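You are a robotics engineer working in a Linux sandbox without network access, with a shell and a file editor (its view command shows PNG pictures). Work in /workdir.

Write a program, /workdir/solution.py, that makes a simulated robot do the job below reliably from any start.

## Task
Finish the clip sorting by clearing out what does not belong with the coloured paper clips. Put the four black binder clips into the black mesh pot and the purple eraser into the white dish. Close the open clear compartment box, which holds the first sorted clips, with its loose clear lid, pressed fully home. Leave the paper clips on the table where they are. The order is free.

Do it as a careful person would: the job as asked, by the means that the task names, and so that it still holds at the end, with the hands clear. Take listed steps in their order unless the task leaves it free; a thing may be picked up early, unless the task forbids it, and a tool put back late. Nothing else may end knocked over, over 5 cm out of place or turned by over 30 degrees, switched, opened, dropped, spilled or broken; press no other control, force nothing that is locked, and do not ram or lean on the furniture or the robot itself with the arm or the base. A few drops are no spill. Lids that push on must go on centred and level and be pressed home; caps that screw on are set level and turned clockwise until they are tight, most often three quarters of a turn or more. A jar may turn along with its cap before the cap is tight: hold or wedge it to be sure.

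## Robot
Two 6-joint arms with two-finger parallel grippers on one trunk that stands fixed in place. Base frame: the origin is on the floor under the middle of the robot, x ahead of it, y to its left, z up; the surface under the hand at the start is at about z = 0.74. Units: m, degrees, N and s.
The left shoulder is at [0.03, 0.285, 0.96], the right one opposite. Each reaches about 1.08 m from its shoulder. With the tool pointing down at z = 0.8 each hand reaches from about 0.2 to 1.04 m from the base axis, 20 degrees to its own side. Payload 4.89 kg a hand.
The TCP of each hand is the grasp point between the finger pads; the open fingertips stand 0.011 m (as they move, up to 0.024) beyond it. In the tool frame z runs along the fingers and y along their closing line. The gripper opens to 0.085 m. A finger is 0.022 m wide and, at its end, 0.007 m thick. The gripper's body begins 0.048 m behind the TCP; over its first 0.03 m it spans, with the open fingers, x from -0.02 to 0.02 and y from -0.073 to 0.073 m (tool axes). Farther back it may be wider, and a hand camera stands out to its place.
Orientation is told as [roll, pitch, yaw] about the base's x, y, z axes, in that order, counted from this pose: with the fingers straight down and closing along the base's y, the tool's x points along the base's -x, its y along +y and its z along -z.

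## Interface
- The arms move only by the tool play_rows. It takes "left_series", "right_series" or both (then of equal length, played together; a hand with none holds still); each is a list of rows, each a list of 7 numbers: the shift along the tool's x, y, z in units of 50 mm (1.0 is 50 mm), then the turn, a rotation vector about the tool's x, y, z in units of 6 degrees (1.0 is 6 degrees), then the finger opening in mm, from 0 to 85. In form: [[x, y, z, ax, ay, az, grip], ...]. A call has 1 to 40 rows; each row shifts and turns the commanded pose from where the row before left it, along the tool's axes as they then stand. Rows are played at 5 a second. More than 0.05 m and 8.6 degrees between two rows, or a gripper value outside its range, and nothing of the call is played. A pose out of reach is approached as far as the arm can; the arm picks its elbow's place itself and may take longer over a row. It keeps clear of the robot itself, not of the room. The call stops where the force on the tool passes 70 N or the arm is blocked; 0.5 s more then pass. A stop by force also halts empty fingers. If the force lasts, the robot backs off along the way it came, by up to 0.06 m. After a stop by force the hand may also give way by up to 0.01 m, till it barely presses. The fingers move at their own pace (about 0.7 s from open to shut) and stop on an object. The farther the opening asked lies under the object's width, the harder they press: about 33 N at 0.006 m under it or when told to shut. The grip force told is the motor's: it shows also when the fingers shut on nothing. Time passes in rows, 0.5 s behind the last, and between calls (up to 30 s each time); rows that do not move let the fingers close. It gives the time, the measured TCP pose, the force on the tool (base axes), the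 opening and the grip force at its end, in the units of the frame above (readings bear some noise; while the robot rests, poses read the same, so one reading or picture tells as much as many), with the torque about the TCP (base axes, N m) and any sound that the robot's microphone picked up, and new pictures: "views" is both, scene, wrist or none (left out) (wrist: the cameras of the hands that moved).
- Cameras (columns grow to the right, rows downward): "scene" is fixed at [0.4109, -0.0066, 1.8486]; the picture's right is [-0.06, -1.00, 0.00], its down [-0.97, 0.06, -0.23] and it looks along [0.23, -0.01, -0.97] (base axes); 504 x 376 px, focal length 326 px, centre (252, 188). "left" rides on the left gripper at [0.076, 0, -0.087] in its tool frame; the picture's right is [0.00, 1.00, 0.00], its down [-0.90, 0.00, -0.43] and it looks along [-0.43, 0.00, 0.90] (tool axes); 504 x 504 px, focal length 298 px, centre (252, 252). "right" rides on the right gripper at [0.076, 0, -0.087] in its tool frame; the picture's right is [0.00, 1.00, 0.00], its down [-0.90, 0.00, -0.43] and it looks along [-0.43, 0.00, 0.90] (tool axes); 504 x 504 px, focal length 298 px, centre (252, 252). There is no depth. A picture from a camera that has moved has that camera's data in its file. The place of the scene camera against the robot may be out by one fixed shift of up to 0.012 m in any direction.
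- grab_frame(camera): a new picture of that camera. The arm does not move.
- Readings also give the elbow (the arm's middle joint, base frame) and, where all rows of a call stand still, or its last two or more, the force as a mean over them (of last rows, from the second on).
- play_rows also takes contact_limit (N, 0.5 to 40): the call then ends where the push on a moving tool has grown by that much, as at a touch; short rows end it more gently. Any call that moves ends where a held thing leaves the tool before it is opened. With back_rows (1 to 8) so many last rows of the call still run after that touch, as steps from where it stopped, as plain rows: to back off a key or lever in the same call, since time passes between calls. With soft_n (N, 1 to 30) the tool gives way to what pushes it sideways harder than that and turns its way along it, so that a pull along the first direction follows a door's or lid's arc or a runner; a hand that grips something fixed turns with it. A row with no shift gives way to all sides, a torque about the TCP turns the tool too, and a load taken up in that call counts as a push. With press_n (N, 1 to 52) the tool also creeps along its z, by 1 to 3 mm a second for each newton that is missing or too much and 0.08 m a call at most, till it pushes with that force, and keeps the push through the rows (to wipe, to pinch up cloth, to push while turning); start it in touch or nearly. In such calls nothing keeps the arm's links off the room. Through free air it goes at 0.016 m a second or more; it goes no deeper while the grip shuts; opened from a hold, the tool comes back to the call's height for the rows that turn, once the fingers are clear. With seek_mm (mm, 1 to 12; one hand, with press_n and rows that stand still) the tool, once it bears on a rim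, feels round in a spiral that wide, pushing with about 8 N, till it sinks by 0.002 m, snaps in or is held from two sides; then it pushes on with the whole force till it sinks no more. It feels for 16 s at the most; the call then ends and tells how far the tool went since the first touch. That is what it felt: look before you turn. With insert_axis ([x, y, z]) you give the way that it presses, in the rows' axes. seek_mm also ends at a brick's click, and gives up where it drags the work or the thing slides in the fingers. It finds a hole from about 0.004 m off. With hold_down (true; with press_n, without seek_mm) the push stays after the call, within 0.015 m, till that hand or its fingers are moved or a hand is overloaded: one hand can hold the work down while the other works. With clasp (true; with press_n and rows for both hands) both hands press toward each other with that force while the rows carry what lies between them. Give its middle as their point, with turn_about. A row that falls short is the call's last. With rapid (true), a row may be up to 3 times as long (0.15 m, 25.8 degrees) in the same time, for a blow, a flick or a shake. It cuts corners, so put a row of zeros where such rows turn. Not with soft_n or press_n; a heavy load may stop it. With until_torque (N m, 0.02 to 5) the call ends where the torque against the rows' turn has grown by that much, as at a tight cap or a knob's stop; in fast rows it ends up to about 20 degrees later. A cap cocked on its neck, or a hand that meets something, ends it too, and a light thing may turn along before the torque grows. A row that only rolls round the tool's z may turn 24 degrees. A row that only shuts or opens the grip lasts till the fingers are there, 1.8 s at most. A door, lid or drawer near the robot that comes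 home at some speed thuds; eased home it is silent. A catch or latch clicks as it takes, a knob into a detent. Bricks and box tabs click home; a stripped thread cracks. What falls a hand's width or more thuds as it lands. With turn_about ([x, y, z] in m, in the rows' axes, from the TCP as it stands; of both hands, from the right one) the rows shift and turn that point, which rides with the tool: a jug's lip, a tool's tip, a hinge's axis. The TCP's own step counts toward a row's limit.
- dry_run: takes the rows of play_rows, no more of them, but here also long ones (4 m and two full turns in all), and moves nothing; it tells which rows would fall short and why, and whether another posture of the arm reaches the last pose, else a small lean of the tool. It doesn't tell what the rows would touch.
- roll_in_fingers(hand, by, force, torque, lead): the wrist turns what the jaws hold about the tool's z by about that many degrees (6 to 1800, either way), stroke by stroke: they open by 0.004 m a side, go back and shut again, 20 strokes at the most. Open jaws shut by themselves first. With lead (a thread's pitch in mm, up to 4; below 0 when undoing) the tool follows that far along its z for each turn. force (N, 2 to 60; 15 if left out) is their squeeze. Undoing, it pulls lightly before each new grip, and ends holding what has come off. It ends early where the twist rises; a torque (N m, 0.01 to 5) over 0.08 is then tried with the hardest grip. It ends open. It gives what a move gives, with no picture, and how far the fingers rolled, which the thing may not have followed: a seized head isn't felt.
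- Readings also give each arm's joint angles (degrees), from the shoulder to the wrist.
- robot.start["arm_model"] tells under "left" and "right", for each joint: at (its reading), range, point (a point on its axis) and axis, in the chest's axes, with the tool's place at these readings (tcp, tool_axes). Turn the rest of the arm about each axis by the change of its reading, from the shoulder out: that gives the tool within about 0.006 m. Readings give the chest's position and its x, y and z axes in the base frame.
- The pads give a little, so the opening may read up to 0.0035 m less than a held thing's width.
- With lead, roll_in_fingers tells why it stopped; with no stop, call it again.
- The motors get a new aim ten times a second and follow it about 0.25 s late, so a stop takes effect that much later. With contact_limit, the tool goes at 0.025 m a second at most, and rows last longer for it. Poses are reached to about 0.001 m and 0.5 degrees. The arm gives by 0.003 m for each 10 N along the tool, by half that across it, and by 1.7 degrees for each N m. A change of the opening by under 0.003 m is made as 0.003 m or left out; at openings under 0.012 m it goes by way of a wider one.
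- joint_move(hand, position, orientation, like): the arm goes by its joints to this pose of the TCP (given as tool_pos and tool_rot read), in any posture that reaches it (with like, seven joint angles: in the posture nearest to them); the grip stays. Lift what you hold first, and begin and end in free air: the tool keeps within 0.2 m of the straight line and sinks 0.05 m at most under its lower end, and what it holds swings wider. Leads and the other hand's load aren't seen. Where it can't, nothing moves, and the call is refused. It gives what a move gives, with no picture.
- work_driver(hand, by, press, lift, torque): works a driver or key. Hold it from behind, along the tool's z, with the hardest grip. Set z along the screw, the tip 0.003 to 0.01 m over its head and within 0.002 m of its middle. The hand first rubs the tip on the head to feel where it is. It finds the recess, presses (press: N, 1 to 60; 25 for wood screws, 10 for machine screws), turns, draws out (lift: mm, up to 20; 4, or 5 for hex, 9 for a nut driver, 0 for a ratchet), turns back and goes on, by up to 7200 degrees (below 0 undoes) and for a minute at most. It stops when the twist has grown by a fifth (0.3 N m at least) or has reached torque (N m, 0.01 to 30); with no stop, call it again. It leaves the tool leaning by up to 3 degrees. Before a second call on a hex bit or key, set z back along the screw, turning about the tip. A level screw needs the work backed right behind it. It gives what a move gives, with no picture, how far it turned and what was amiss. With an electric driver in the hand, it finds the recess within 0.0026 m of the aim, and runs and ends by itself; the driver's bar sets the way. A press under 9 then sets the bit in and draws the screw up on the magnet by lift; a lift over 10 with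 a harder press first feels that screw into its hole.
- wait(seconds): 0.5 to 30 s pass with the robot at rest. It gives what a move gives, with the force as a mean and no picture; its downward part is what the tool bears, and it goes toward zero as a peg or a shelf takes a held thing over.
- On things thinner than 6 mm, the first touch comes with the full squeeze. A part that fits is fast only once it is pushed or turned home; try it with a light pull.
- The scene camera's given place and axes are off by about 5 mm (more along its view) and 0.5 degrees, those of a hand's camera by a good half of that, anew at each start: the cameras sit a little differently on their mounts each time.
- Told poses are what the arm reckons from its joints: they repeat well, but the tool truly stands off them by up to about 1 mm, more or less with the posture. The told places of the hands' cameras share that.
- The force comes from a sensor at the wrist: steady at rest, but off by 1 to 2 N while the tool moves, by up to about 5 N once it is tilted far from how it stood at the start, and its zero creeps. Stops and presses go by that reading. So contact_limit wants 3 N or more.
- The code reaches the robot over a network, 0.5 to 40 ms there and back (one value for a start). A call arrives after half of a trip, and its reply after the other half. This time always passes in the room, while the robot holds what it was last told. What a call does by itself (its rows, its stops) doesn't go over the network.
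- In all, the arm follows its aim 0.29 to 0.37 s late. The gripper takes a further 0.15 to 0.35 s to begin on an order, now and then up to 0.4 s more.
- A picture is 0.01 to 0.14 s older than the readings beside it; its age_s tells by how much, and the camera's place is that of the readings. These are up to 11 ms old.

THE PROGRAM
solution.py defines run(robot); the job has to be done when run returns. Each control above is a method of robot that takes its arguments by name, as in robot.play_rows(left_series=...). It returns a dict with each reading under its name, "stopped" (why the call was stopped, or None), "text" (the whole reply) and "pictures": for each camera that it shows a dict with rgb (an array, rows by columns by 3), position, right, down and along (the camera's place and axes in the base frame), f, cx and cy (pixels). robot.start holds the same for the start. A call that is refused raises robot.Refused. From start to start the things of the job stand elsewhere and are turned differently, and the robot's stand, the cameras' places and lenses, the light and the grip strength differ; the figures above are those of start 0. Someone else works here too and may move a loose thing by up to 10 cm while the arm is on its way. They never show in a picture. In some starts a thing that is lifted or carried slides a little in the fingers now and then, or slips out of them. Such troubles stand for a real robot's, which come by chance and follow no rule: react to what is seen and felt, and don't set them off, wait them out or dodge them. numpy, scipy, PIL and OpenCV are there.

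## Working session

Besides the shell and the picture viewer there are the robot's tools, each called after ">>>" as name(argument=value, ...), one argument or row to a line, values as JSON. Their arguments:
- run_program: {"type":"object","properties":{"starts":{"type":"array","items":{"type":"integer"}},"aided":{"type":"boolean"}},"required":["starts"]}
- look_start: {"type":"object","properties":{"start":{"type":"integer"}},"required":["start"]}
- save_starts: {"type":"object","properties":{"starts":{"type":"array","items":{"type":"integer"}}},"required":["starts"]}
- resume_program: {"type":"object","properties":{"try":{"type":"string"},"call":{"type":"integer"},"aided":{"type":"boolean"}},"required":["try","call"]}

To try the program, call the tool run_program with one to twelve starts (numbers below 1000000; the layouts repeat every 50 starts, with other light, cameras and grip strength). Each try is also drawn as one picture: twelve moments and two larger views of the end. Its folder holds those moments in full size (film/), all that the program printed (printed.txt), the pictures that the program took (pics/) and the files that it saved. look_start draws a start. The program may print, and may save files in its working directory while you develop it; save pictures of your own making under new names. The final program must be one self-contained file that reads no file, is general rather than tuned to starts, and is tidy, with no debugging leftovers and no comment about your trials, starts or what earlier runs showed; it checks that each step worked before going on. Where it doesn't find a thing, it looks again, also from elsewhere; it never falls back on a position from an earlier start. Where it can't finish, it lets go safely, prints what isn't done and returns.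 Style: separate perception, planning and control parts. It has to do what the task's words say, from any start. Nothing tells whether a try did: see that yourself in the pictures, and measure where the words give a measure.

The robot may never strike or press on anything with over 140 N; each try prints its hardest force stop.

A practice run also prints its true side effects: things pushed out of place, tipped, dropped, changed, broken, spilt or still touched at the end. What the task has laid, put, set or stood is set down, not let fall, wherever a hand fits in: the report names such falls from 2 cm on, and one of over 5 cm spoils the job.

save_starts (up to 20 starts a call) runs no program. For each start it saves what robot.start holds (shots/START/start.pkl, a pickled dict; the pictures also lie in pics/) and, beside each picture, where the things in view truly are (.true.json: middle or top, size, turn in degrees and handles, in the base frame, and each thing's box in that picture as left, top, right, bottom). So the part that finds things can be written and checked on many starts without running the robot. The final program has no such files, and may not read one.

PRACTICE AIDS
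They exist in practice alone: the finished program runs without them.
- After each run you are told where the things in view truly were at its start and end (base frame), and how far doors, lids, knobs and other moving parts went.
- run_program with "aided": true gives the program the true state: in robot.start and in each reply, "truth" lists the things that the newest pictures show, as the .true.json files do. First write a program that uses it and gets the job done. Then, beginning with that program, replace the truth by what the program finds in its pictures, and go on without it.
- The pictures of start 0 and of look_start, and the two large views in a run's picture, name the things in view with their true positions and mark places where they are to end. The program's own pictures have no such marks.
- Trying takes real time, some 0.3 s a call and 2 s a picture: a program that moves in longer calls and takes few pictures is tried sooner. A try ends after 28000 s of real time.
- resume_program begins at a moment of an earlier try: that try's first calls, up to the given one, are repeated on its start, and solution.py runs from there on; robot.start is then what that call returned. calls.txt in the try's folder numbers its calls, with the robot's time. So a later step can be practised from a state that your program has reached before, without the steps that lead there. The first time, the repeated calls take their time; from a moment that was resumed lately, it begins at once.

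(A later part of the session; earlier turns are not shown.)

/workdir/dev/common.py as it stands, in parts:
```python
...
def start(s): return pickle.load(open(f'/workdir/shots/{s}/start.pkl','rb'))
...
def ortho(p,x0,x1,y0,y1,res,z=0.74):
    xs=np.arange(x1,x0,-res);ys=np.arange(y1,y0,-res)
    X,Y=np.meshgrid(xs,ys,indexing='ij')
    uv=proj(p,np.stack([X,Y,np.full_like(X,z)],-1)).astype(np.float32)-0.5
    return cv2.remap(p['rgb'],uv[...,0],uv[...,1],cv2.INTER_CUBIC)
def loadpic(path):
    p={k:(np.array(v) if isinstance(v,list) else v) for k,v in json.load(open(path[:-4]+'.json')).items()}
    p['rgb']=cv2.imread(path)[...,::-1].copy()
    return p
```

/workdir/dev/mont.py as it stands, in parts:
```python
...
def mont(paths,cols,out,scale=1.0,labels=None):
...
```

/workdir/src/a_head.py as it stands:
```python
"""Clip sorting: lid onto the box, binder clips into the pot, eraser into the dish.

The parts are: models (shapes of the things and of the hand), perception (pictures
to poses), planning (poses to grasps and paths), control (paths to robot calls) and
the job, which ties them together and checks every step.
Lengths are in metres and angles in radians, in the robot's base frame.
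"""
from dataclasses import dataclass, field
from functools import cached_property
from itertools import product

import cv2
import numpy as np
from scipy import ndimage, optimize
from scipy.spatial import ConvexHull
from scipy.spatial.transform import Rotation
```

```bash
cd /workdir; cat src/d_plan.py; cat dev/common.py dev/mont.py dev/lib0.py
```

```text
# ====================================================================== planning

ROLL_LIMIT = np.radians(171)
HIGH_UP = TABLE + 0.46          # nothing on the table is taken to be taller
LOW_CLUTTER = 0.03              # height left free for things that are not tracked
HOVER = 0.045                   # height of the last look before a grasp or a release


class Arm:
    """Closed-form kinematics of one arm with its elbow up, measured from the robot's own model."""

    def __init__(self, model, chest):
        point, axis = np.array(model["point"]) + chest, np.array(model["axis"])
        normal, hinge = axis[1], axis[5]
        centre = point[5] + hinge * (hinge @ (point[6] - point[5]))
        self.base = np.array([*point[0, :2], point[1, 2]])
        self.side = np.sign(self.base[1])
        self.upper = np.linalg.norm(np.cross(point[3] - point[1], normal))
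        self.fore = np.linalg.norm(np.cross(point[4] - point[3], normal))
        self.offset = normal @ (centre - point[0])
        self.wrist = abs(hinge @ (centre - point[4]))
        self.tool = np.linalg.norm(model["tcp"] + chest - centre)

    def _wrist_axes(self, pos, axis):
        centre = pos - self.tool * axis
        x, y = (centre - self.base)[:, :2].T
        heading = np.arctan2(y, x) - np.arcsin(np.clip(self.offset / np.hypot(x, y), -1, 1))
        normal = yawed(heading)[:, :, 1]
        return centre, normal, unit(np.cross(axis, normal))

    def roll(self, pos, rot):
        """Angle of the last joint."""
        hinge = self._wrist_axes(pos, rot[:, :, 2])[2]
        return np.arctan2((hinge * rot[:, :, 1]).sum(1), -(hinge * rot[:, :, 0]).sum(1))

    def rotation(self, pos, axis, roll):
        """The tool's axes, given its pointing direction and the angle of the last joint."""
        hinge = self._wrist_axes(pos, axis)[2]
        x = -np.cos(roll)[:, None] * hinge - np.sin(roll)[:, None] * np.cross(axis, hinge)
        return np.stack([x, np.cross(axis, x), axis], axis=2)

    def links(self, pos, rot):
        """The elbow's bend (0 where out of reach) and balls that cover forearm and wrist."""
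        centre, normal, hinge = self._wrist_axes(pos, rot[:, :, 2])
        inner = centre - self.wrist * hinge
        outer = inner - self.offset * normal
        span = np.linalg.norm(outer - self.base, axis=1, keepdims=True)
        line = (outer - self.base) / span
        cosine = (span[:, 0] ** 2 - self.upper ** 2 - self.fore ** 2) / (2 * self.upper * self.fore)
        along = (span ** 2 + self.upper ** 2 - self.fore ** 2) / (2 * span)
        rise = np.sqrt(np.maximum(self.upper ** 2 - along ** 2, 0))
        elbow = self.base + along * line + rise * np.cross(line, normal)
        forearm = [elbow + share * (outer - elbow) for share in (0.25, 0.5, 0.75)]
        balls = np.stack(forearm + [outer + 0.01 * self.side * normal, inner, centre], axis=1)
        return np.arccos(np.clip(cosine, -1, 1)), np.dstack([balls, np.full(balls.shape[:2], 0.05)])


class Space:
    """What is known of the room: the things, the bare table, and the stretch that the job covers.

    What stands beside that stretch is not mapped, so the arms are kept from swinging out of it.
    """

    def __init__(self, things, bare_table, arms):
        self.things, self.bare_table = things, bare_table
        spots = [circle(0.09, 0, 12)[:, :2] + thing.xy for thing in things]
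        spots += [circle(0.2, 0, 12)[:, :2] + arm.base[:2] for arm in arms]
        self.bounds = ConvexHull(np.vstack(spots)).equations

    def outreach(self, balls):
        """How far each set of balls sticks out of the job's stretch."""
        beyond = (balls[..., :2] @ self.bounds[:, :2].T + self.bounds[:, 2]).max(-1) + balls[..., 3]
        return np.minimum(beyond, HIGH_UP - balls[..., 2] + balls[..., 3]).max(-1).clip(0)

    def gap(self, balls, ignore=()):
        """Least distance from each set of balls to the things."""
        posts = np.array([post for thing in self.things if thing not in ignore for post in thing.posts()])
        if not len(posts):
            return np.ones(len(balls))
        aside = np.linalg.norm(balls[..., None, :2] - posts[:, :2], axis=-1) - posts[:, 2]
        above = balls[..., None, 2] - posts[:, 3]
        distance = np.hypot(aside.clip(0), above.clip(0)) + np.maximum(aside, above).clip(None, 0)
        return (distance - balls[..., None, 3]).min((-1, -2))


def carried(balls, pos, rot):
    """Balls given in the tool frame, at each of the poses."""
    centres = np.einsum("nij,kj->nki", rot, balls[:, :3]) + pos[:, None]
    return np.dstack([centres, np.broadcast_to(balls[:, 3], centres.shape[:2])])


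def shortfall(value, wanted, scale):
    return (np.maximum(wanted - value, 0) / scale) ** 2


def pose_cost(arm, space, pos, rot, opening, ignore=()):
    """How unwelcome each tool pose is: infinite where the arm cannot take it or would hit something."""
    bend, links = arm.links(pos, rot)
    fingers = carried(finger_balls(opening), pos, rot)
    rest = np.concatenate([carried(hand_balls(opening), pos, rot), links], axis=1)
    finger_gap, rest_gap = space.gap(fingers, ignore), space.gap(rest, ignore)
    height = (rest[..., 2] - rest[..., 3]).min(1) - TABLE
    cost = (shortfall(bend, np.radians(30), np.radians(15)) + shortfall(finger_gap, 0.005, 0.003)
            + shortfall(rest_gap, 0.025, 0.01) + shortfall(height, LOW_CLUTTER, 0.006)
            + (space.outreach(rest) / 0.04) ** 2)
    possible = ((bend > np.radians(9)) & (abs(arm.roll(pos, rot)) < ROLL_LIMIT)
                & (finger_gap > -0.002) & (rest_gap > 0.004) & (height > 0.015))
    return np.where(possible, cost, np.inf)


def stay_cost(arm, space, pos, rot, opening, ignore=()):
    """The cost of coming down to each pose from the look above it."""
    return np.maximum(pose_cost(arm, space, pos, rot, opening, ignore),
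                      pose_cost(arm, space, pos + HOVER * UP, rot, FULL_OPENING, ignore))


def upright(yaw):
    """The tool pointing down; at yaw 0 the camera is on the robot's side."""
    return yawed(yaw) @ np.diag([-1.0, 1.0, -1.0])


def leaning(yaws, leans, tips=(0.0,)):
    """Tool axes for all mixes of yaw, lean about the closing line, and tipping of that line."""
    yaw, lean, tip = np.array(list(product(yaws, leans, tips))).T
    return upright(yaw) @ turn(np.outer(tip, [1, 0, 0])) @ turn(np.outer(lean, [0, 1, 0])), lean, tip


@dataclass
class Grasp:
    arm: Arm
    pose: Pose
    width: float
    cost: float
    load: Thing                 # the thing, with its pose in the tool frame

    @property
    def opening(self):
        return min(self.width + 0.014, FULL_OPENING)


def grasps(arm, space, thing, leans, tips, tip_gap):
    """All ways for an arm to pinch a thing, with the fingertips tip_gap above its underside."""
    floor, top = thing.points[:, 2].min(), thing.points[:, 2].max()
    pad = cuboid(np.linspace(-0.01, 0.01, 9), [0], np.linspace(-0.03, 0, 16))
    found = []
    for grip in thing.shape.grips:
        point, axis = thing.pose.apply(grip.point), thing.pose.rot @ grip.axis
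        if abs(axis[2]) > 0.3:
            continue
        yaw = np.arctan2(-axis[0], axis[1])
        rot, lean, tip = leaning([yaw, yaw + np.pi], leans, tips)
        balls = carried(finger_balls(grip.width), np.zeros((len(rot), 3)), rot)
        height = max(floor + tip_gap, point[2] - 0.008) - (balls[..., 2] - balls[..., 3]).min(1)
        pads = np.einsum("nij,kj->nki", rot, pad + [0, 0, tip_reach(grip.width)])
        touching = 1e-6 + (pads[..., 2] + height[:, None] < min(top, 2 * point[2] - floor))
        patch = (pads * touching[..., None]).sum(1) / touching.sum(1)[:, None]
        pos = np.column_stack([point[:2] - patch[:, :2], height])
        opening = min(grip.width + 0.014, FULL_OPENING)
        cost = (stay_cost(arm, space, pos, rot, opening, [thing]) + grip.cost
                + (lean / np.radians(30)) ** 2 + (tip * grip.width / 0.003) ** 2)
        for i in np.flatnonzero(np.isfinite(cost)):
            pose = Pose(pos[i], rot[i])
            found.append(Grasp(arm, pose, grip.width, cost[i], Thing(thing.shape, pose.inverse() @ thing.pose)))
    return found


def cheapest(pos, rot, cost):
    best = np.argmin(cost)
    return Pose(pos[best], rot[best]), cost[best]


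ALL_YAWS = np.radians(np.arange(0, 360, 7.5))


def into_pot(space, grasp, pot):
    """The tool upright with the load in the pot's mouth, as deep as the knuckles allow, and its cost."""
    fingers = finger_balls(grasp.width)
    outline = np.vstack([np.column_stack([grasp.load.points, np.zeros(len(grasp.load.points))]), fingers])
    shifts = cuboid(np.arange(-0.025, 0.025, 0.001), np.arange(-0.015, 0.015, 0.001), [0])
    spread = (np.linalg.norm(outline[:, :2] - shifts[:, None, :2], axis=2) + outline[:, 3]).max(1)
    rot = upright(ALL_YAWS)
    depth = 0.033 - tip_reach(grasp.width)
    pos = pot.pose.pos + (POT_HEIGHT - depth) * UP - rot @ shifts[spread.argmin()]
    cost = np.maximum(pose_cost(grasp.arm, space, pos, rot, grasp.width, space.things),
                      pose_cost(grasp.arm, space, pos + 0.08 * UP, rot, grasp.width, space.things))
    return cheapest(pos, rot, cost + shortfall(POT_INNER_RADIUS - spread.min(), 0.002, 0.002)
                    + roll_change(grasp, pos, rot))


def roll_change(grasp, pos, rot):
    """A slight preference for turning the wrist little on the way."""
    before = grasp.arm.roll(grasp.pose.pos[None], grasp.pose.rot[None])
    return 0.05 * abs(grasp.arm.roll(pos, rot) - before)


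def set_down(grasp, rot, xy, floor):
    """Tool places that put the middle of the load over xy with its lowest point on the floor."""
    points = np.einsum("nij,kj->nki", rot, grasp.load.points)
    middle = (points.min(1) + points.max(1)) / 2
    return np.column_stack([xy - middle[:, :2], floor - points[..., 2].min(1)])


def into_dish(space, grasp, dish):
    """The tool's pose with the load about level on the dish's floor, and its cost."""
    rot, lean, _ = leaning(ALL_YAWS, np.radians(np.arange(-60, 21, 5)))
    pos = set_down(grasp, rot, dish.xy, TABLE + DISH_FLOOR)
    slope = np.arcsin(abs((rot @ grasp.load.pose.rot)[:, 2, 0]).clip(0, 1))
    cost = (stay_cost(grasp.arm, space, pos + 0.005 * UP, rot, grasp.width, [dish, *loads_of(space, grasp)])
            + (slope / np.radians(12)) ** 2 + roll_change(grasp, pos, rot))
    return cheapest(pos, rot, cost if grasp.width < DISH_RADIUS else cost + np.inf)


def loads_of(space, grasp):
    """The tracked thing that a grasp takes, as long as it still counts as lying on the table."""
    place = grasp.pose.apply(grasp.load.pose.pos)
    return [thing for thing in space.things
            if thing.shape is grasp.load.shape and np.linalg.norm(thing.pose.pos - place) < 0.005]


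def onto_table(space, grasp, spot):
    """The tool's pose with the load lying at a spot as it lay before, and its cost."""
    rot = yawed(ALL_YAWS) @ grasp.pose.rot
    pos = set_down(grasp, rot, spot, TABLE)
    cost = stay_cost(grasp.arm, space, pos, rot, grasp.opening, loads_of(space, grasp))
    return cheapest(pos, rot, cost + roll_change(grasp, pos, rot))


def plan_transfer(arms, space, thing, deliver, relay_spot):
    """The best grasp of a thing, and whether it takes it to its goal (else only to the relay spot)."""
    leans, tips = np.radians(np.arange(-45, 46, 5)), np.radians([-10, 0, 10])
    options = sorted((g for arm in arms for g in grasps(arm, space, thing, leans, tips, 0.003)), key=lambda g: g.cost)
    best, best_cost, relay_cost = None, np.inf, 3.0
    for grasp in options[:120]:
        if grasp.cost >= best_cost:
            break
        direct, relayed = grasp.cost + deliver(grasp)[1], np.inf
        if relay_spot is not None and grasp.cost + relay_cost < min(direct, best_cost):
            relayed = grasp.cost + relay_cost + onto_table(space, grasp, relay_spot)[1]
        if min(direct, relayed) < best_cost:
            best, best_cost = (grasp, direct <= relayed), min(direct, relayed)
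    return best


import json,pickle,numpy as np,cv2,os
def start(s): return pickle.load(open(f'/workdir/shots/{s}/start.pkl','rb'))
def truth(s):
    th={}
    for c in ('scene','left','right'):
        for t in json.load(open(f'/workdir/shots/{s}/pics/000_{c}.true.json'))['things']:
            th[(t['name'],tuple(t['centre']))]=t
    return list(th.values())
def offset(s):
    b=[t for t in truth(s) if t['name']=='compartment box'][0]['centre']
    return np.array([b[0]-0.49,b[1]-0.103,0])
def proj(p,P):
    d=np.asarray(P,float)-p['position']
    z=d@p['along']
    return np.stack([p['cx']+p['f']*(d@p['right'])/z,p['cy']+p['f']*(d@p['down'])/z],-1)
def ray(p,uv):
    uv=np.asarray(uv,float)
    return p['along']+((uv[...,0:1]-p['cx'])*p['right']+(uv[...,1:2]-p['cy'])*p['down'])/p['f']
def ortho(p,x0,x1,y0,y1,res,z=0.74):
    xs=np.arange(x1,x0,-res);ys=np.arange(y1,y0,-res)
    X,Y=np.meshgrid(xs,ys,indexing='ij')
    uv=proj(p,np.stack([X,Y,np.full_like(X,z)],-1)).astype(np.float32)-0.5
    return cv2.remap(p['rgb'],uv[...,0],uv[...,1],cv2.INTER_CUBIC)
def loadpic(path):
    p={k:(np.array(v) if isinstance(v,list) else v) for k,v in json.load(open(path[:-4]+'.json')).items()}
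    p['rgb']=cv2.imread(path)[...,::-1].copy()
    return p
import sys,cv2,numpy as np
def mont(paths,cols,out,scale=1.0,labels=None):
    ims=[cv2.imread(p) if isinstance(p,str) else p for p in paths]
    ims=[cv2.resize(i,None,fx=scale,fy=scale,interpolation=cv2.INTER_CUBIC if scale>1 else cv2.INTER_AREA) if scale!=1 else i.copy() for i in ims]
    h=max(i.shape[0] for i in ims);w=max(i.shape[1] for i in ims)
    rows=(len(ims)+cols-1)//cols
    M=np.zeros((rows*h,cols*w,3),np.uint8)
    for k,i in enumerate(ims):
        if i.ndim==2:i=cv2.cvtColor(i,cv2.COLOR_GRAY2BGR)
        if labels: cv2.putText(i,str(labels[k]),(3,14),0,0.5,(0,255,255),1)
        M[k//cols*h:k//cols*h+i.shape[0],k%cols*w:k%cols*w+i.shape[1]]=i
    cv2.imwrite(out,M)
if __name__=='__main__':
    mont(sys.argv[4:],int(sys.argv[2]),sys.argv[1],float(sys.argv[3]),[p.split('/')[-1][:-4] for p in sys.argv[4:]])
import numpy as np, cv2, pickle
from scipy.spatial.transform import Rotation as Rot
DOWN=np.diag([-1.0,1.0,-1.0])
def rpy(r,p,y): return Rot.from_euler('xyz',[r,p,y],degrees=True).as_matrix()@DOWN
class Arm:
    def __init__(s,robot,side,hub):
        s.r=robot;s.side=side;s.hub=hub;s.grip=85;s.cp,s.cR=s.p,s.R
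    @property
    def p(s): return np.array(s.hub['last'][s.side+'_tool_pos'])
    @property
    def R(s): return rpy(*s.hub['last'][s.side+'_tool_rot'])
    def rows(s,p,R,grip,step=0.045,turn=8):
        p0,R0=s.p,s.R
        rv=Rot.from_matrix(R0.T@R).as_rotvec()
        n=int(max(1,np.ceil(np.linalg.norm(p-p0)/step),np.ceil(np.degrees(np.linalg.norm(rv))/turn)))
        out=[];Rk=R0
        for k in range(n):
            out.append([*(Rk.T@(p-p0)/n/0.05),*(np.degrees(rv)/n/6),grip])
            Rk=Rk@Rot.from_rotvec(rv/n).as_matrix()
        return [[float(v) for v in r] for r in out]
    def play(s,rows,**k):
        r=s.r.play_rows(**{s.side+'_series':rows},**k); s.hub['last']=r
        return r
    def go(s,p,R=None,grip=None,step=0.045,**k):
        p=np.array(p,float);R=s.cR if R is None else R
        if grip is not None:s.grip=grip
        rows=s.rows(p,R,s.grip,step)
        for i in range(0,len(rows),40):
            r=s.play(rows[i:i+40],**k)
            if r['stopped']:break
        s.cp,s.cR=(s.p,R) if r['stopped'] else (p,R)
        if np.linalg.norm(s.p-p)>0.005 and 'contact_limit' not in k: print('TEXT',[l for l in r['text'].split('\n') if not l.startswith(('left_','right_','chest'))])
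        print(s.side,'go',p.round(4),'err',((s.p-p)*1000).round(1),np.degrees(Rot.from_matrix(s.R.T@R).as_rotvec()).round(2),'F',r[s.side+'_contact_force'],'w',r[s.side+'_gripper_width'],'t',r['time_s'],(r['stopped'] or '')[:60],[l for l in r['text'].split('\n') if 'heard' in l])
        return r
    def close(s,g,n=1,**k):
        s.grip=g;r=s.play([[0,0,0,0,0,0,g]]*n,**k)
        print(s.side,'grip',g,r[s.side+'_gripper_width'],r[s.side+'_gripper_force'],r[s.side+'_contact_force'],r['stopped'],[l for l in r['text'].split('\n') if 'heard' in l]);return r
    def cam_at(s,target,dist,R):
        al=R@np.array([-0.2,0,0.98]); c=np.array(target)-al*dist
        return c-R@np.array([0.076,0,-0.087])
    def pic(s):
        return s.r.grab_frame(camera=s.side)

def aim(cam,target,xdir):
    z=np.array(target,float)-cam; z/=np.linalg.norm(z)
    x=np.array(xdir,float); x-=z*(x@z); x/=np.linalg.norm(x)
    C=np.stack([x,np.cross(z,x),z],1)
    R=C@Rot.from_euler('y',15,degrees=True).as_matrix()
    return np.array(cam)-R@np.array([0.076,0,-0.087]),R
def show(r,*names):
    print('   ',[ [t['name']]+[t.get(k) for k in ('centre','yaw','tilt','foot_top_z')] for t in r['truth'] if t['name'] in names])

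def lean(u,deg):
    """tool z leans toward horizontal u; camera on the side away from u if deg<0"""
    u=np.array([u[0],u[1],0.]);t=np.radians(deg)
    z=np.sin(t)*u+np.cos(t)*np.array([0,0,-1.]);x=np.cos(t)*u+np.sin(t)*np.array([0,0,1.])
    return np.stack([x,np.cross(z,x),z],1)
```

```bash
cd /workdir; cat dev/simplan.py; cat solution.py; ls runs runs/008_start0 runs/008_start0/pics
```

```text
import sys,time; sys.path.insert(0,'dev')
from common import *
exec(open('src/a_head.py').read()+open('src/b_models.py').read()+open('src/d_plan.py').read())
def quad(a,b,c,d):
    a,b,c,d=map(np.array,(a,b,c,d));u=np.linspace(0,1,45)[:,None,None];v=np.linspace(0,1,45)[None,:,None]
    return ((a*(1-u)+b*u)*(1-v)+(d*(1-u)+c*u)*v).reshape(-1,3)
from scipy.spatial import cKDTree
WALL=cKDTree(np.vstack([quad((0.73,0.405,0.74),(0.96,0.365,0.74),(0.966,0.40,1.16),(0.738,0.44,1.16)),quad((0.959,0.34,0.74),(1.287,0.265,0.74),(1.29,0.30,1.155),(0.966,0.375,1.155)),quad((0.83,-0.518,0.74),(1.24,-0.518,0.74),(1.24,-0.515,1.13),(0.83,-0.515,1.13)),quad((0.83,-0.518,0.74),(0.83,-0.76,0.74),(0.83,-0.76,1.13),(0.83,-0.515,1.13))]))
def wall_gap(arm,pos,rot,off,opening=0.085):
    b=np.concatenate([arm.links(pos,rot)[1],carried(hand_balls(opening),pos,rot),carried(finger_balls(opening),pos,rot)],1)
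    return (WALL.query(b[...,:3]-off)[0]-b[...,3]).min()
def thing_of(t):
    c=np.array(t['centre']);y=np.radians(t.get('yaw',0));n=t['name']
    if n=='binder clip':
        y+=np.pi/2;return Thing(CLIP,CLIP.lying(c[:2]-0.016*np.array([np.cos(y),np.sin(y)]),y))
    sh={'eraser':ERASER,'pen pot':POT,'weighing dish':DISH,'compartment box':BOX,'box lid':LID}.get(n)
    if sh is BOX: c=c+0.003*np.array([np.cos(y),np.sin(y),0])
    return Thing(sh,sh.lying(c[:2],y)) if sh else None
def lean_of(R): return np.degrees(np.arccos(np.clip(-R[2,2],-1,1)))*(1 if R[2,0]<=0 else -1)
if __name__=='__main__':
  rng=np.random.default_rng(int(sys.argv[2]) if len(sys.argv)>2 else 0);jit=float(sys.argv[1])
  for s in range(30):
    d=start(s);off=offset(s)
    arms=[Arm(d['arm_model'][k],np.array(d['chest position'])) for k in('left','right')]
    things=[x for x in map(thing_of,truth(s)) if x and x.shape is not LID]
    if jit:
        for t in things:
            if t.shape in (CLIP,ERASER) or t.shape is CLIP: pass
    sp=Space(things,None,arms)
    if len(sys.argv)>3: sp.outreach=lambda b:(0.07-(WALL.query(b[...,:3]-off,distance_upper_bound=0.13)[0]-b[...,3]).min(-1)).clip(0)*2.5
    pot=[t for t in things if t.shape is POT][0];dish=[t for t in things if t.shape is DISH][0]
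    out=[];t0=time.time()
    for th in sorted([t for t in things if t.shape is CLIP],key=lambda t:t.xy[1])+[t for t in things if t.shape is ERASER]:
        if jit: th.pose=th.shape.lying(th.xy,rng.uniform(0,6.3))
        deliver=(lambda g:into_pot(sp,g,pot)) if th.shape is CLIP else (lambda g:into_dish(sp,g,dish))
        spot=np.array([0.66,0.06])+off[:2];txt=''
        for k in range(2):
            r=plan_transfer(arms,sp,th,deliver,spot if k==0 else None)
            if r is None: txt+=' NONE';break
            g,direct=r
            rel,c=deliver(g) if direct else onto_table(sp,g,spot)
            wg=min(wall_gap(g.arm,np.array([p.pos,p.pos+HOVER*UP,p.pos+0.1*UP]),np.array([p.rot]*3),off) for p in(g.pose,rel))
            txt+=f" {'L' if g.arm.side>0 else 'R'}{lean_of(g.pose.rot):.0f}/{g.width*1000:.0f} c{g.cost:.1f}+{c:.1f}"+(f'({lean_of(rel.rot):.0f})' if th.shape is ERASER else '')+(f' W{wg*1000:.0f}' if wg<0.06 else '')
            if direct:break
            th.pose=rel@g.load.pose;txt+=' >'
        out.append(txt);things.remove(th)
    print(s,'|'.join(out),'%.1fs'%(time.time()-t0))
import numpy as np, cv2, pickle
from scipy.spatial.transform import Rotation as Rot
DOWN=np.diag([-1.0,1.0,-1.0])
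def rpy(r,p,y): return Rot.from_euler('xyz',[r,p,y],degrees=True).as_matrix()@DOWN
class Arm:
    def __init__(s,robot,side,hub):
        s.r=robot;s.side=side;s.hub=hub;s.grip=85;s.cp,s.cR=s.p,s.R
    @property
    def p(s): return np.array(s.hub['last'][s.side+'_tool_pos'])
    @property
    def R(s): return rpy(*s.hub['last'][s.side+'_tool_rot'])
    def rows(s,p,R,grip,step=0.045,turn=8):
        p0,R0=s.p,s.R
        rv=Rot.from_matrix(R0.T@R).as_rotvec()
        n=int(max(1,np.ceil(np.linalg.norm(p-p0)/step),np.ceil(np.degrees(np.linalg.norm(rv))/turn)))
        out=[];Rk=R0
        for k in range(n):
            out.append([*(Rk.T@(p-p0)/n/0.05),*(np.degrees(rv)/n/6),grip])
            Rk=Rk@Rot.from_rotvec(rv/n).as_matrix()
        return [[float(v) for v in r] for r in out]
    def play(s,rows,**k):
        r=s.r.play_rows(**{s.side+'_series':rows},**k); s.hub['last']=r
        return r
    def go(s,p,R=None,grip=None,step=0.045,**k):
        p=np.array(p,float);R=s.cR if R is None else R
        if grip is not None:s.grip=grip
        rows=s.rows(p,R,s.grip,step)
        for i in range(0,len(rows),40):
            r=s.play(rows[i:i+40],**k)
            if r['stopped']:break
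        s.cp,s.cR=(s.p,R) if r['stopped'] else (p,R)
        if np.linalg.norm(s.p-p)>0.005 and 'contact_limit' not in k: print('TEXT',[l for l in r['text'].split('\n') if not l.startswith(('left_','right_','chest'))])
        print(s.side,'go',p.round(4),'err',((s.p-p)*1000).round(1),np.degrees(Rot.from_matrix(s.R.T@R).as_rotvec()).round(2),'F',r[s.side+'_contact_force'],'w',r[s.side+'_gripper_width'],'t',r['time_s'],(r['stopped'] or '')[:60],[l for l in r['text'].split('\n') if 'heard' in l])
        return r
    def close(s,g,n=1,**k):
        s.grip=g;r=s.play([[0,0,0,0,0,0,g]]*n,**k)
        print(s.side,'grip',g,r[s.side+'_gripper_width'],r[s.side+'_gripper_force'],r[s.side+'_contact_force'],r['stopped'],[l for l in r['text'].split('\n') if 'heard' in l]);return r
    def cam_at(s,target,dist,R):
        al=R@np.array([-0.2,0,0.98]); c=np.array(target)-al*dist
        return c-R@np.array([0.076,0,-0.087])
    def pic(s):
        return s.r.grab_frame(camera=s.side)

def aim(cam,target,xdir):
    z=np.array(target,float)-cam; z/=np.linalg.norm(z)
    x=np.array(xdir,float); x-=z*(x@z); x/=np.linalg.norm(x)
    C=np.stack([x,np.cross(z,x),z],1)
    R=C@Rot.from_euler('y',15,degrees=True).as_matrix()
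    return np.array(cam)-R@np.array([0.076,0,-0.087]),R
def show(r,*names):
    print('   ',[ [t['name']]+[t.get(k) for k in ('centre','yaw','tilt','foot_top_z')] for t in r['truth'] if t['name'] in names])

def lean(u,deg):
    """tool z leans toward horizontal u; camera on the side away from u if deg<0"""
    u=np.array([u[0],u[1],0.]);t=np.radians(deg)
    z=np.sin(t)*u+np.cos(t)*np.array([0,0,-1.]);x=np.cos(t)*u+np.sin(t)*np.array([0,0,1.])
    return np.stack([x,np.cross(z,x),z],1)
def run(robot):
    hub={'last':robot.start}
    L=Arm(robot,'left',hub);Rr=Arm(robot,'right',hub)
    L.go([0.42,0.2,1.12]);Rr.go([0.42,-0.2,1.12])
    for a,s in ((L,1),(Rr,-1)):
        for x,y,z,pitch in ((0.42,0.12,1.08,0),(0.62,0.12,1.08,0),(0.80,0.12,1.08,0),(0.86,0.12,1.08,-15),(0.80,0.2,1.26,-15),(0.70,0.33,1.3,-10),(0.66,0.2,1.3,-10),(0.55,0.33,1.3,-10)):
            a.go([x,s*y,z],rpy(0,pitch,0));a.pic()
        a.go([0.36,s*0.36,1.2],rpy(0,0,0))
runs:
002_start1
004_start0
005_start0
006_start0
007_start0
008_start0
008_start12
008_start3
008_start6
008_start7
008_start9

runs/008_start0:
calls.txt
film
film.png
pics
printed.txt
solution.py

runs/008_start0/pics:
000_left.json
000_left.png
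000_right.json
000_right.png
000_scene.json
000_scene.png
004_left.json
004_left.png
007_left.json
007_left.png
009_left.json
009_left.png
011_left.json
011_left.png
013_left.json
013_left.png
016_left.json
016_left.png
018_left.json
018_left.png
020_left.json
020_left.png
024_right.json
024_right.png
026_right.json
026_right.png
028_right.json
028_right.png
031_right.json
031_right.png
033_right.json
033_right.png
035_right.json
035_right.png
037_right.json
037_right.png
040_right.json
040_right.png
```

```bash
cd /workdir; P=runs/008_start0/pics; python3 dev/mont.py view/s8a.png 4 0.9 $P/004_left.png $P/007_left.png $P/009_left.png $P/011_left.png $P/013_left.png $P/016_left.png $P/018_left.png $P/020_left.png; python3 dev/mont.py view/s8b.png 4 0.9 $P/024_right.png $P/026_right.png $P/028_right.png $P/031_right.png $P/033_right.png $P/035_right.png $P/037_right.png $P/040_right.png
```

```text
(no output)
```

View /workdir/view/s8a.png

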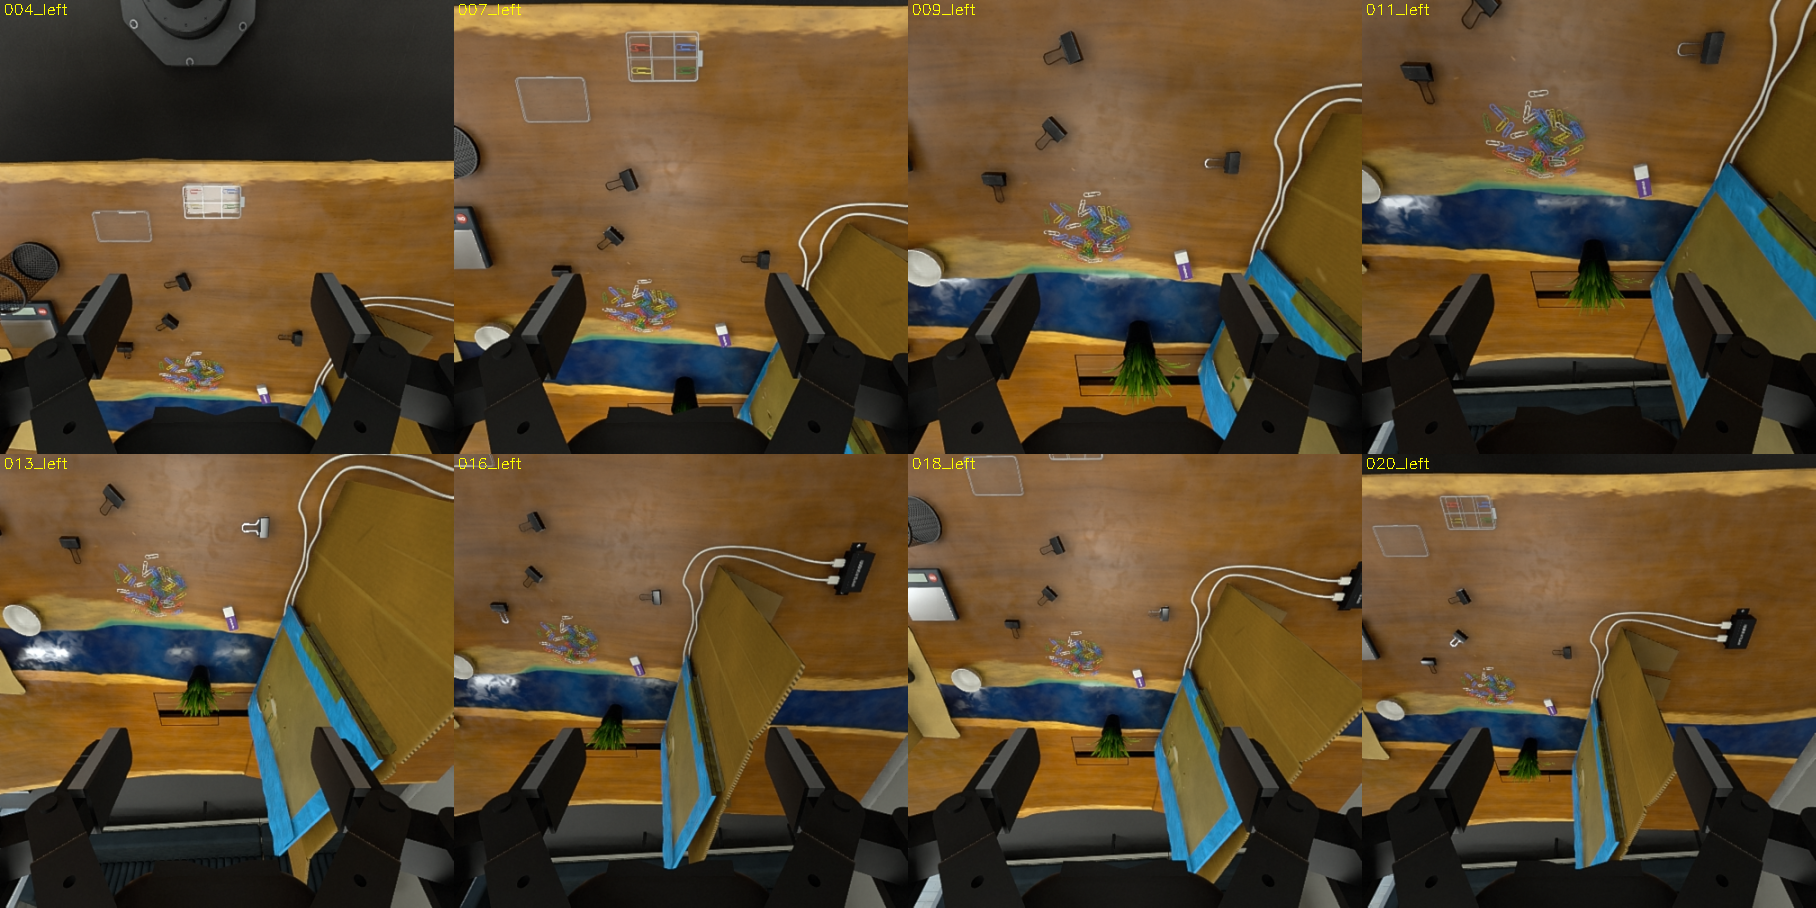

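View /workdir/view/s8b.png

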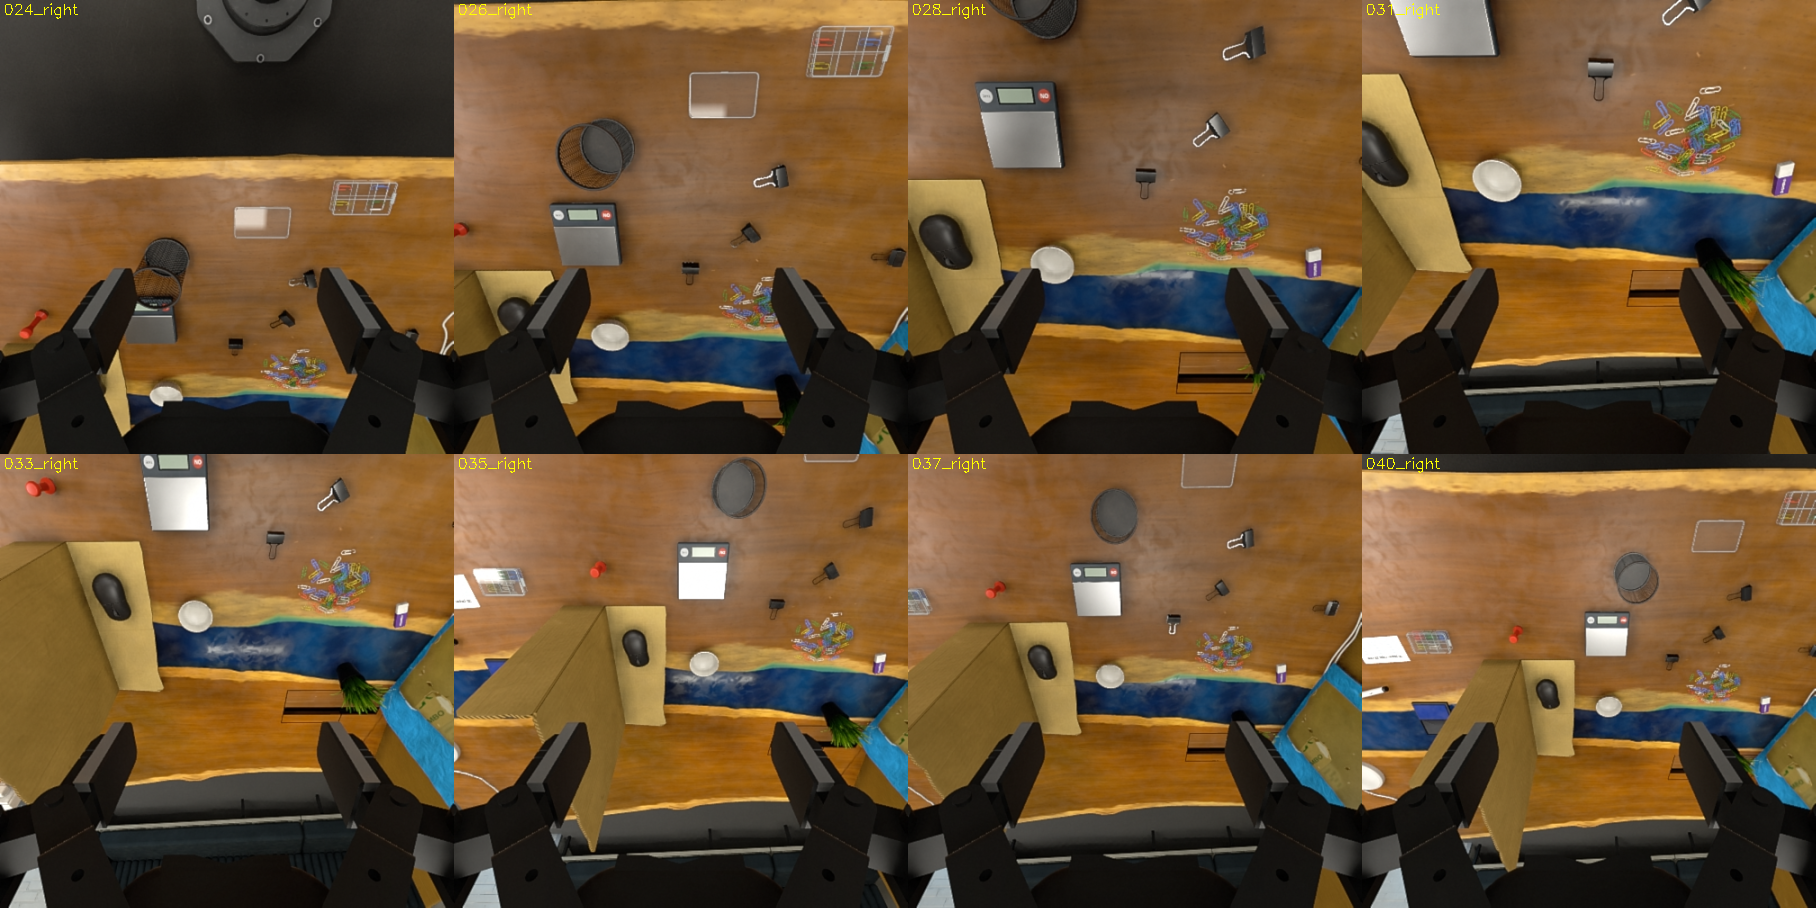

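```bash
cd /workdir; cat > dev/t1.py <<'E'
import sys,glob; sys.path.insert(0,'dev')
from common import *
from mont import mont
s=sys.argv[1]
fs=sorted(glob.glob(f'runs/008_start{s}/pics/0*_left.png'))[1:5]+sorted(glob.glob(f'runs/008_start{s}/pics/0*_right.png'))[1:5]
def hp(p):
    o=ortho(p,0.3,1.25,-0.65,0.65,0.002).astype(np.float32)
    g=np.log(o.mean(2)+5)
    return o,cv2.GaussianBlur(g,(0,0),0.8)-cv2.GaussianBlur(g,(0,0),3.5)
O=[hp(loadpic(f)) for f in fs]
def ncc(a,b,s=7):
    a=np.tanh(a/0.03);b=np.tanh(b/0.03)
    G=lambda x:cv2.GaussianBlur(x,(0,0),s)
    return G(a*b)/np.sqrt(G(a*a)*G(b*b)+1e-6)
ims=[O[1][0][...,::-1].clip(0,255).astype(np.uint8)]+[(128+O[k][1]*2000).clip(0,255).astype(np.uint8) for k in (1,2)]
for a,b in((1,2),(5,6),(2,6)):
    ims.append((ncc(O[a][1],O[b][1])*255).clip(0,255).astype(np.uint8))
mont(ims,3,'view/t1.png',1)
E
python3 dev/t1.py 3
```

```text
(no output)
```

View /workdir/view/t1.png

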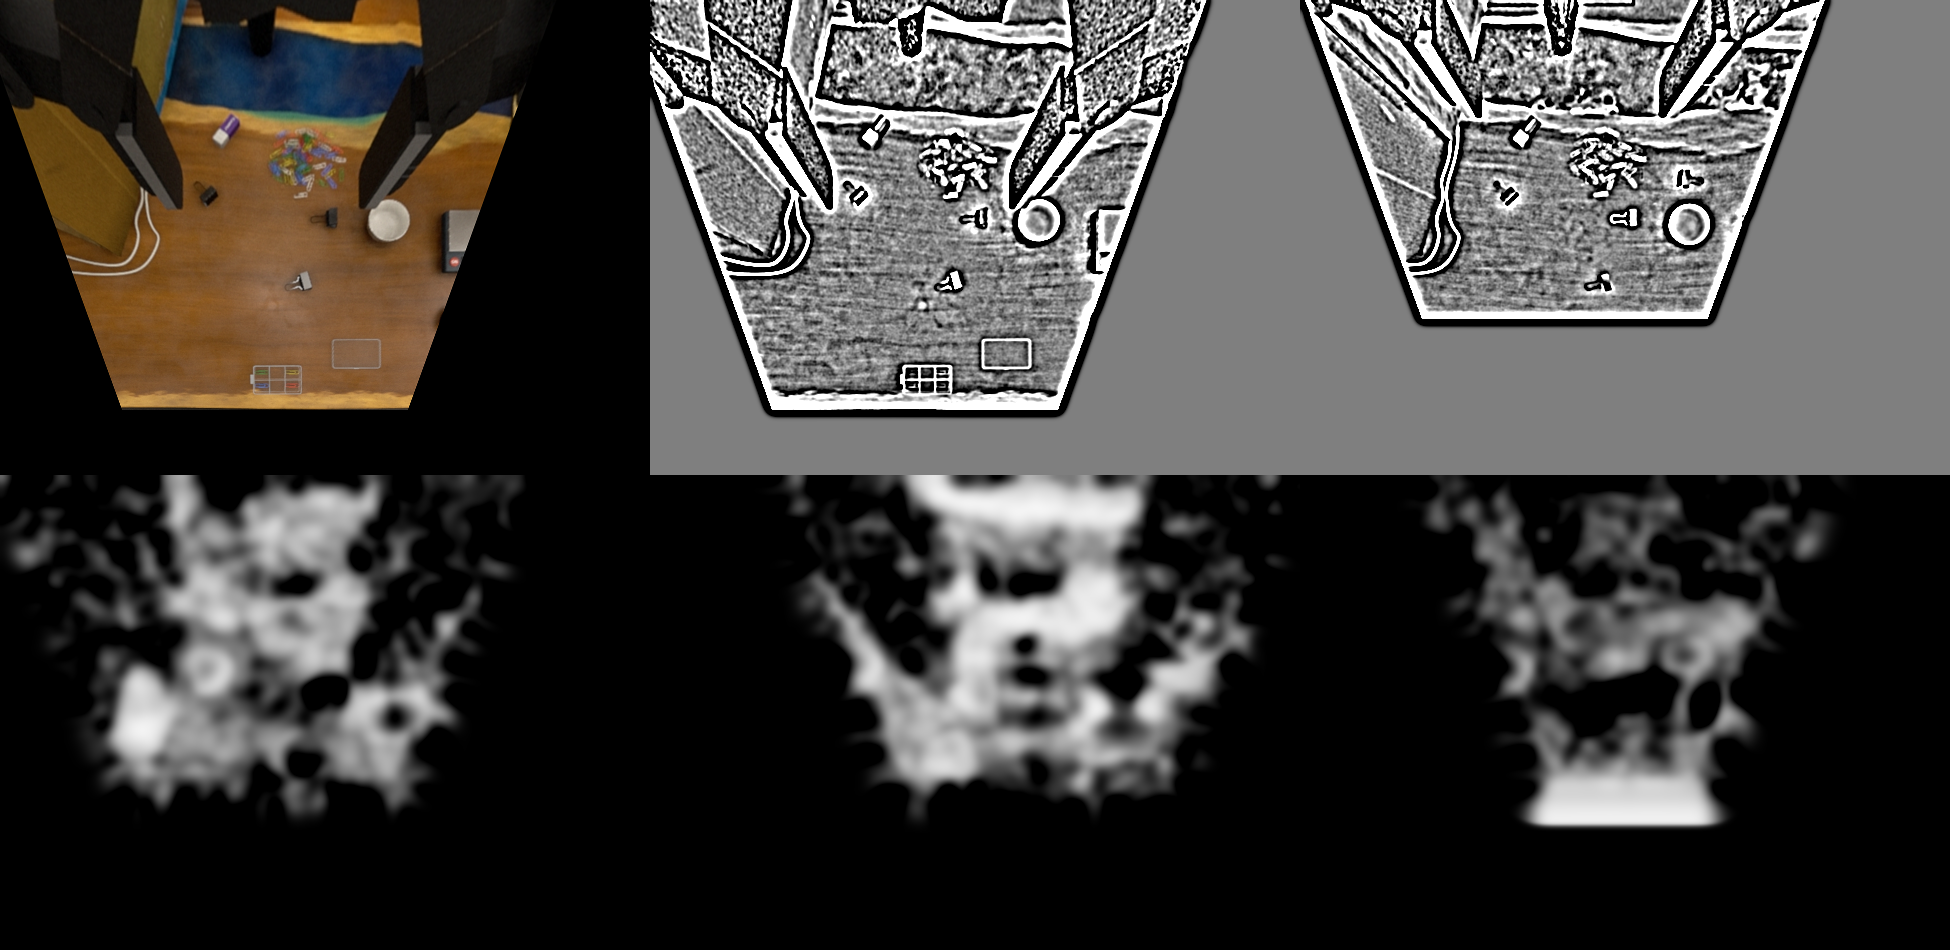

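```bash
cd /workdir; cat > dev/t2.py <<'E'
import sys,glob; sys.path.insert(0,'dev')
from common import *
from mont import mont
import numpy as np
P=np.array([[*start(s)['left_tool_pos'],*start(s)['right_tool_pos'],*start(s)['left_tool_rot'],*start(s)['right_tool_rot']] for s in range(30)])
print(P.min(0).round(2),P.max(0).round(2))
for r in ('004_start0','005_start0','006_start0','007_start0'):
    print(r,[f.split('/')[-1][:-4] for f in sorted(glob.glob(f'runs/{r}/pics/*.png'))])
print(open('runs/007_start0/pics/'+sorted(os.listdir('runs/007_start0/pics'))[8]).read())
E
python3 dev/t2.py; cat runs/007_start0/calls.txt | cut -c1-150 | head -60
```

```text
[ 0.49  0.14  1.05  0.47 -0.4   1.06  0.   -0.1  -0.1  -0.2  -0.1  -0.1 ] [ 0.66  0.38  1.16  0.67 -0.14  1.16  0.    0.1   0.1   0.1   0.1   0.1 ]
004_start0 ['000_left', '000_right', '000_scene', '002_left', '005_left', '007_left', '009_left', '012_left', '014_left', '016_left', '018_left', '021_left', '023_right', '025_right', '029_right', '031_right', '034_right', '036_right', '038_right', '040_right', '043_right']
005_start0 ['000_left', '000_right', '000_scene', '005_left', '007_left', '009_left', '012_left', '017_right', '019_right', '022_right', '024_right', '026_left', '029_left', '030_right', '041_left', '042_right', '045_left', '046_right', '048_left', '049_right', '053_left', '054_right']
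006_start0 ['000_left', '000_right', '000_scene', '005_right', '008_right', '016_left', '019_left', '021_left', '026_right', '029_right', '030_left', '033_right', '036_right', '041_right', '044_right', '048_right', '051_right', '052_left', '056_right', '058_right']
007_start0 ['000_left', '000_right', '000_scene', '005_right', '009_right', '013_right', '017_right', '019_right', '023_right', '027_right', '031_right', '035_right', '038_right', '043_right', '046_right', '049_right', '051_right']
{"position": [0.76, -0.1001, 0.8538], "right": [0.0384, 0.9992, -0.0034], "down": [0.9011, -0.0332, 0.4325], "along": [0.4321, -0.0197, -0.9017], "f": 297.6, "cx": 252.0, "cy": 252.0, "age_s": 0.043}
1 2.1 s play_rows
2 5.3 s play_rows
3 6.8 s play_rows
4 6.8 s grab_frame
5 8.7 s play_rows
6 11.6 s play_rows
7 11.6 s grab_frame
8 12.5 s play_rows
9 13.8 s play_rows
10 16.1 s play_rows
11 16.1 s grab_frame
12 17.4 s play_rows
13 19.1 s play_rows
14 19.2 s grab_frame
15 20.3 s play_rows
16 20.3 s grab_frame
17 22.6 s play_rows
18 23.9 s play_rows
19 23.9 s grab_frame
20 25.8 s play_rows
21 28.0 s play_rows
22 28.0 s grab_frame
23 28.9 s play_rows
24 30.2 s play_rows
25 31.7 s play_rows
26 31.8 s grab_frame
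27 33.8 s play_rows
28 35.1 s play_rows
29 35.1 s grab_frame
30 37.2 s play_rows
31 38.5 s play_rows
32 38.6 s grab_frame
33 39.5 s play_rows
34 40.8 s play_rows
35 42.7 s play_rows
36 42.7 s grab_frame
37 47.8 s play_rows
38 47.8 s grab_frame
39 48.7 s play_rows
40 50.4 s play_rows
41 50.4 s grab_frame
42 51.8 s play_rows
43 51.8 s grab_frame
```

```bash
cd /workdir; P=runs/007_start0/pics; Q=runs/005_start0/pics; python3 dev/mont.py view/h.png 4 0.9 $P/005_right.png $P/009_right.png $P/013_right.png $P/019_right.png $P/038_right.png $P/043_right.png $Q/009_left.png $Q/029_left.png
```

```text
(no output)
```

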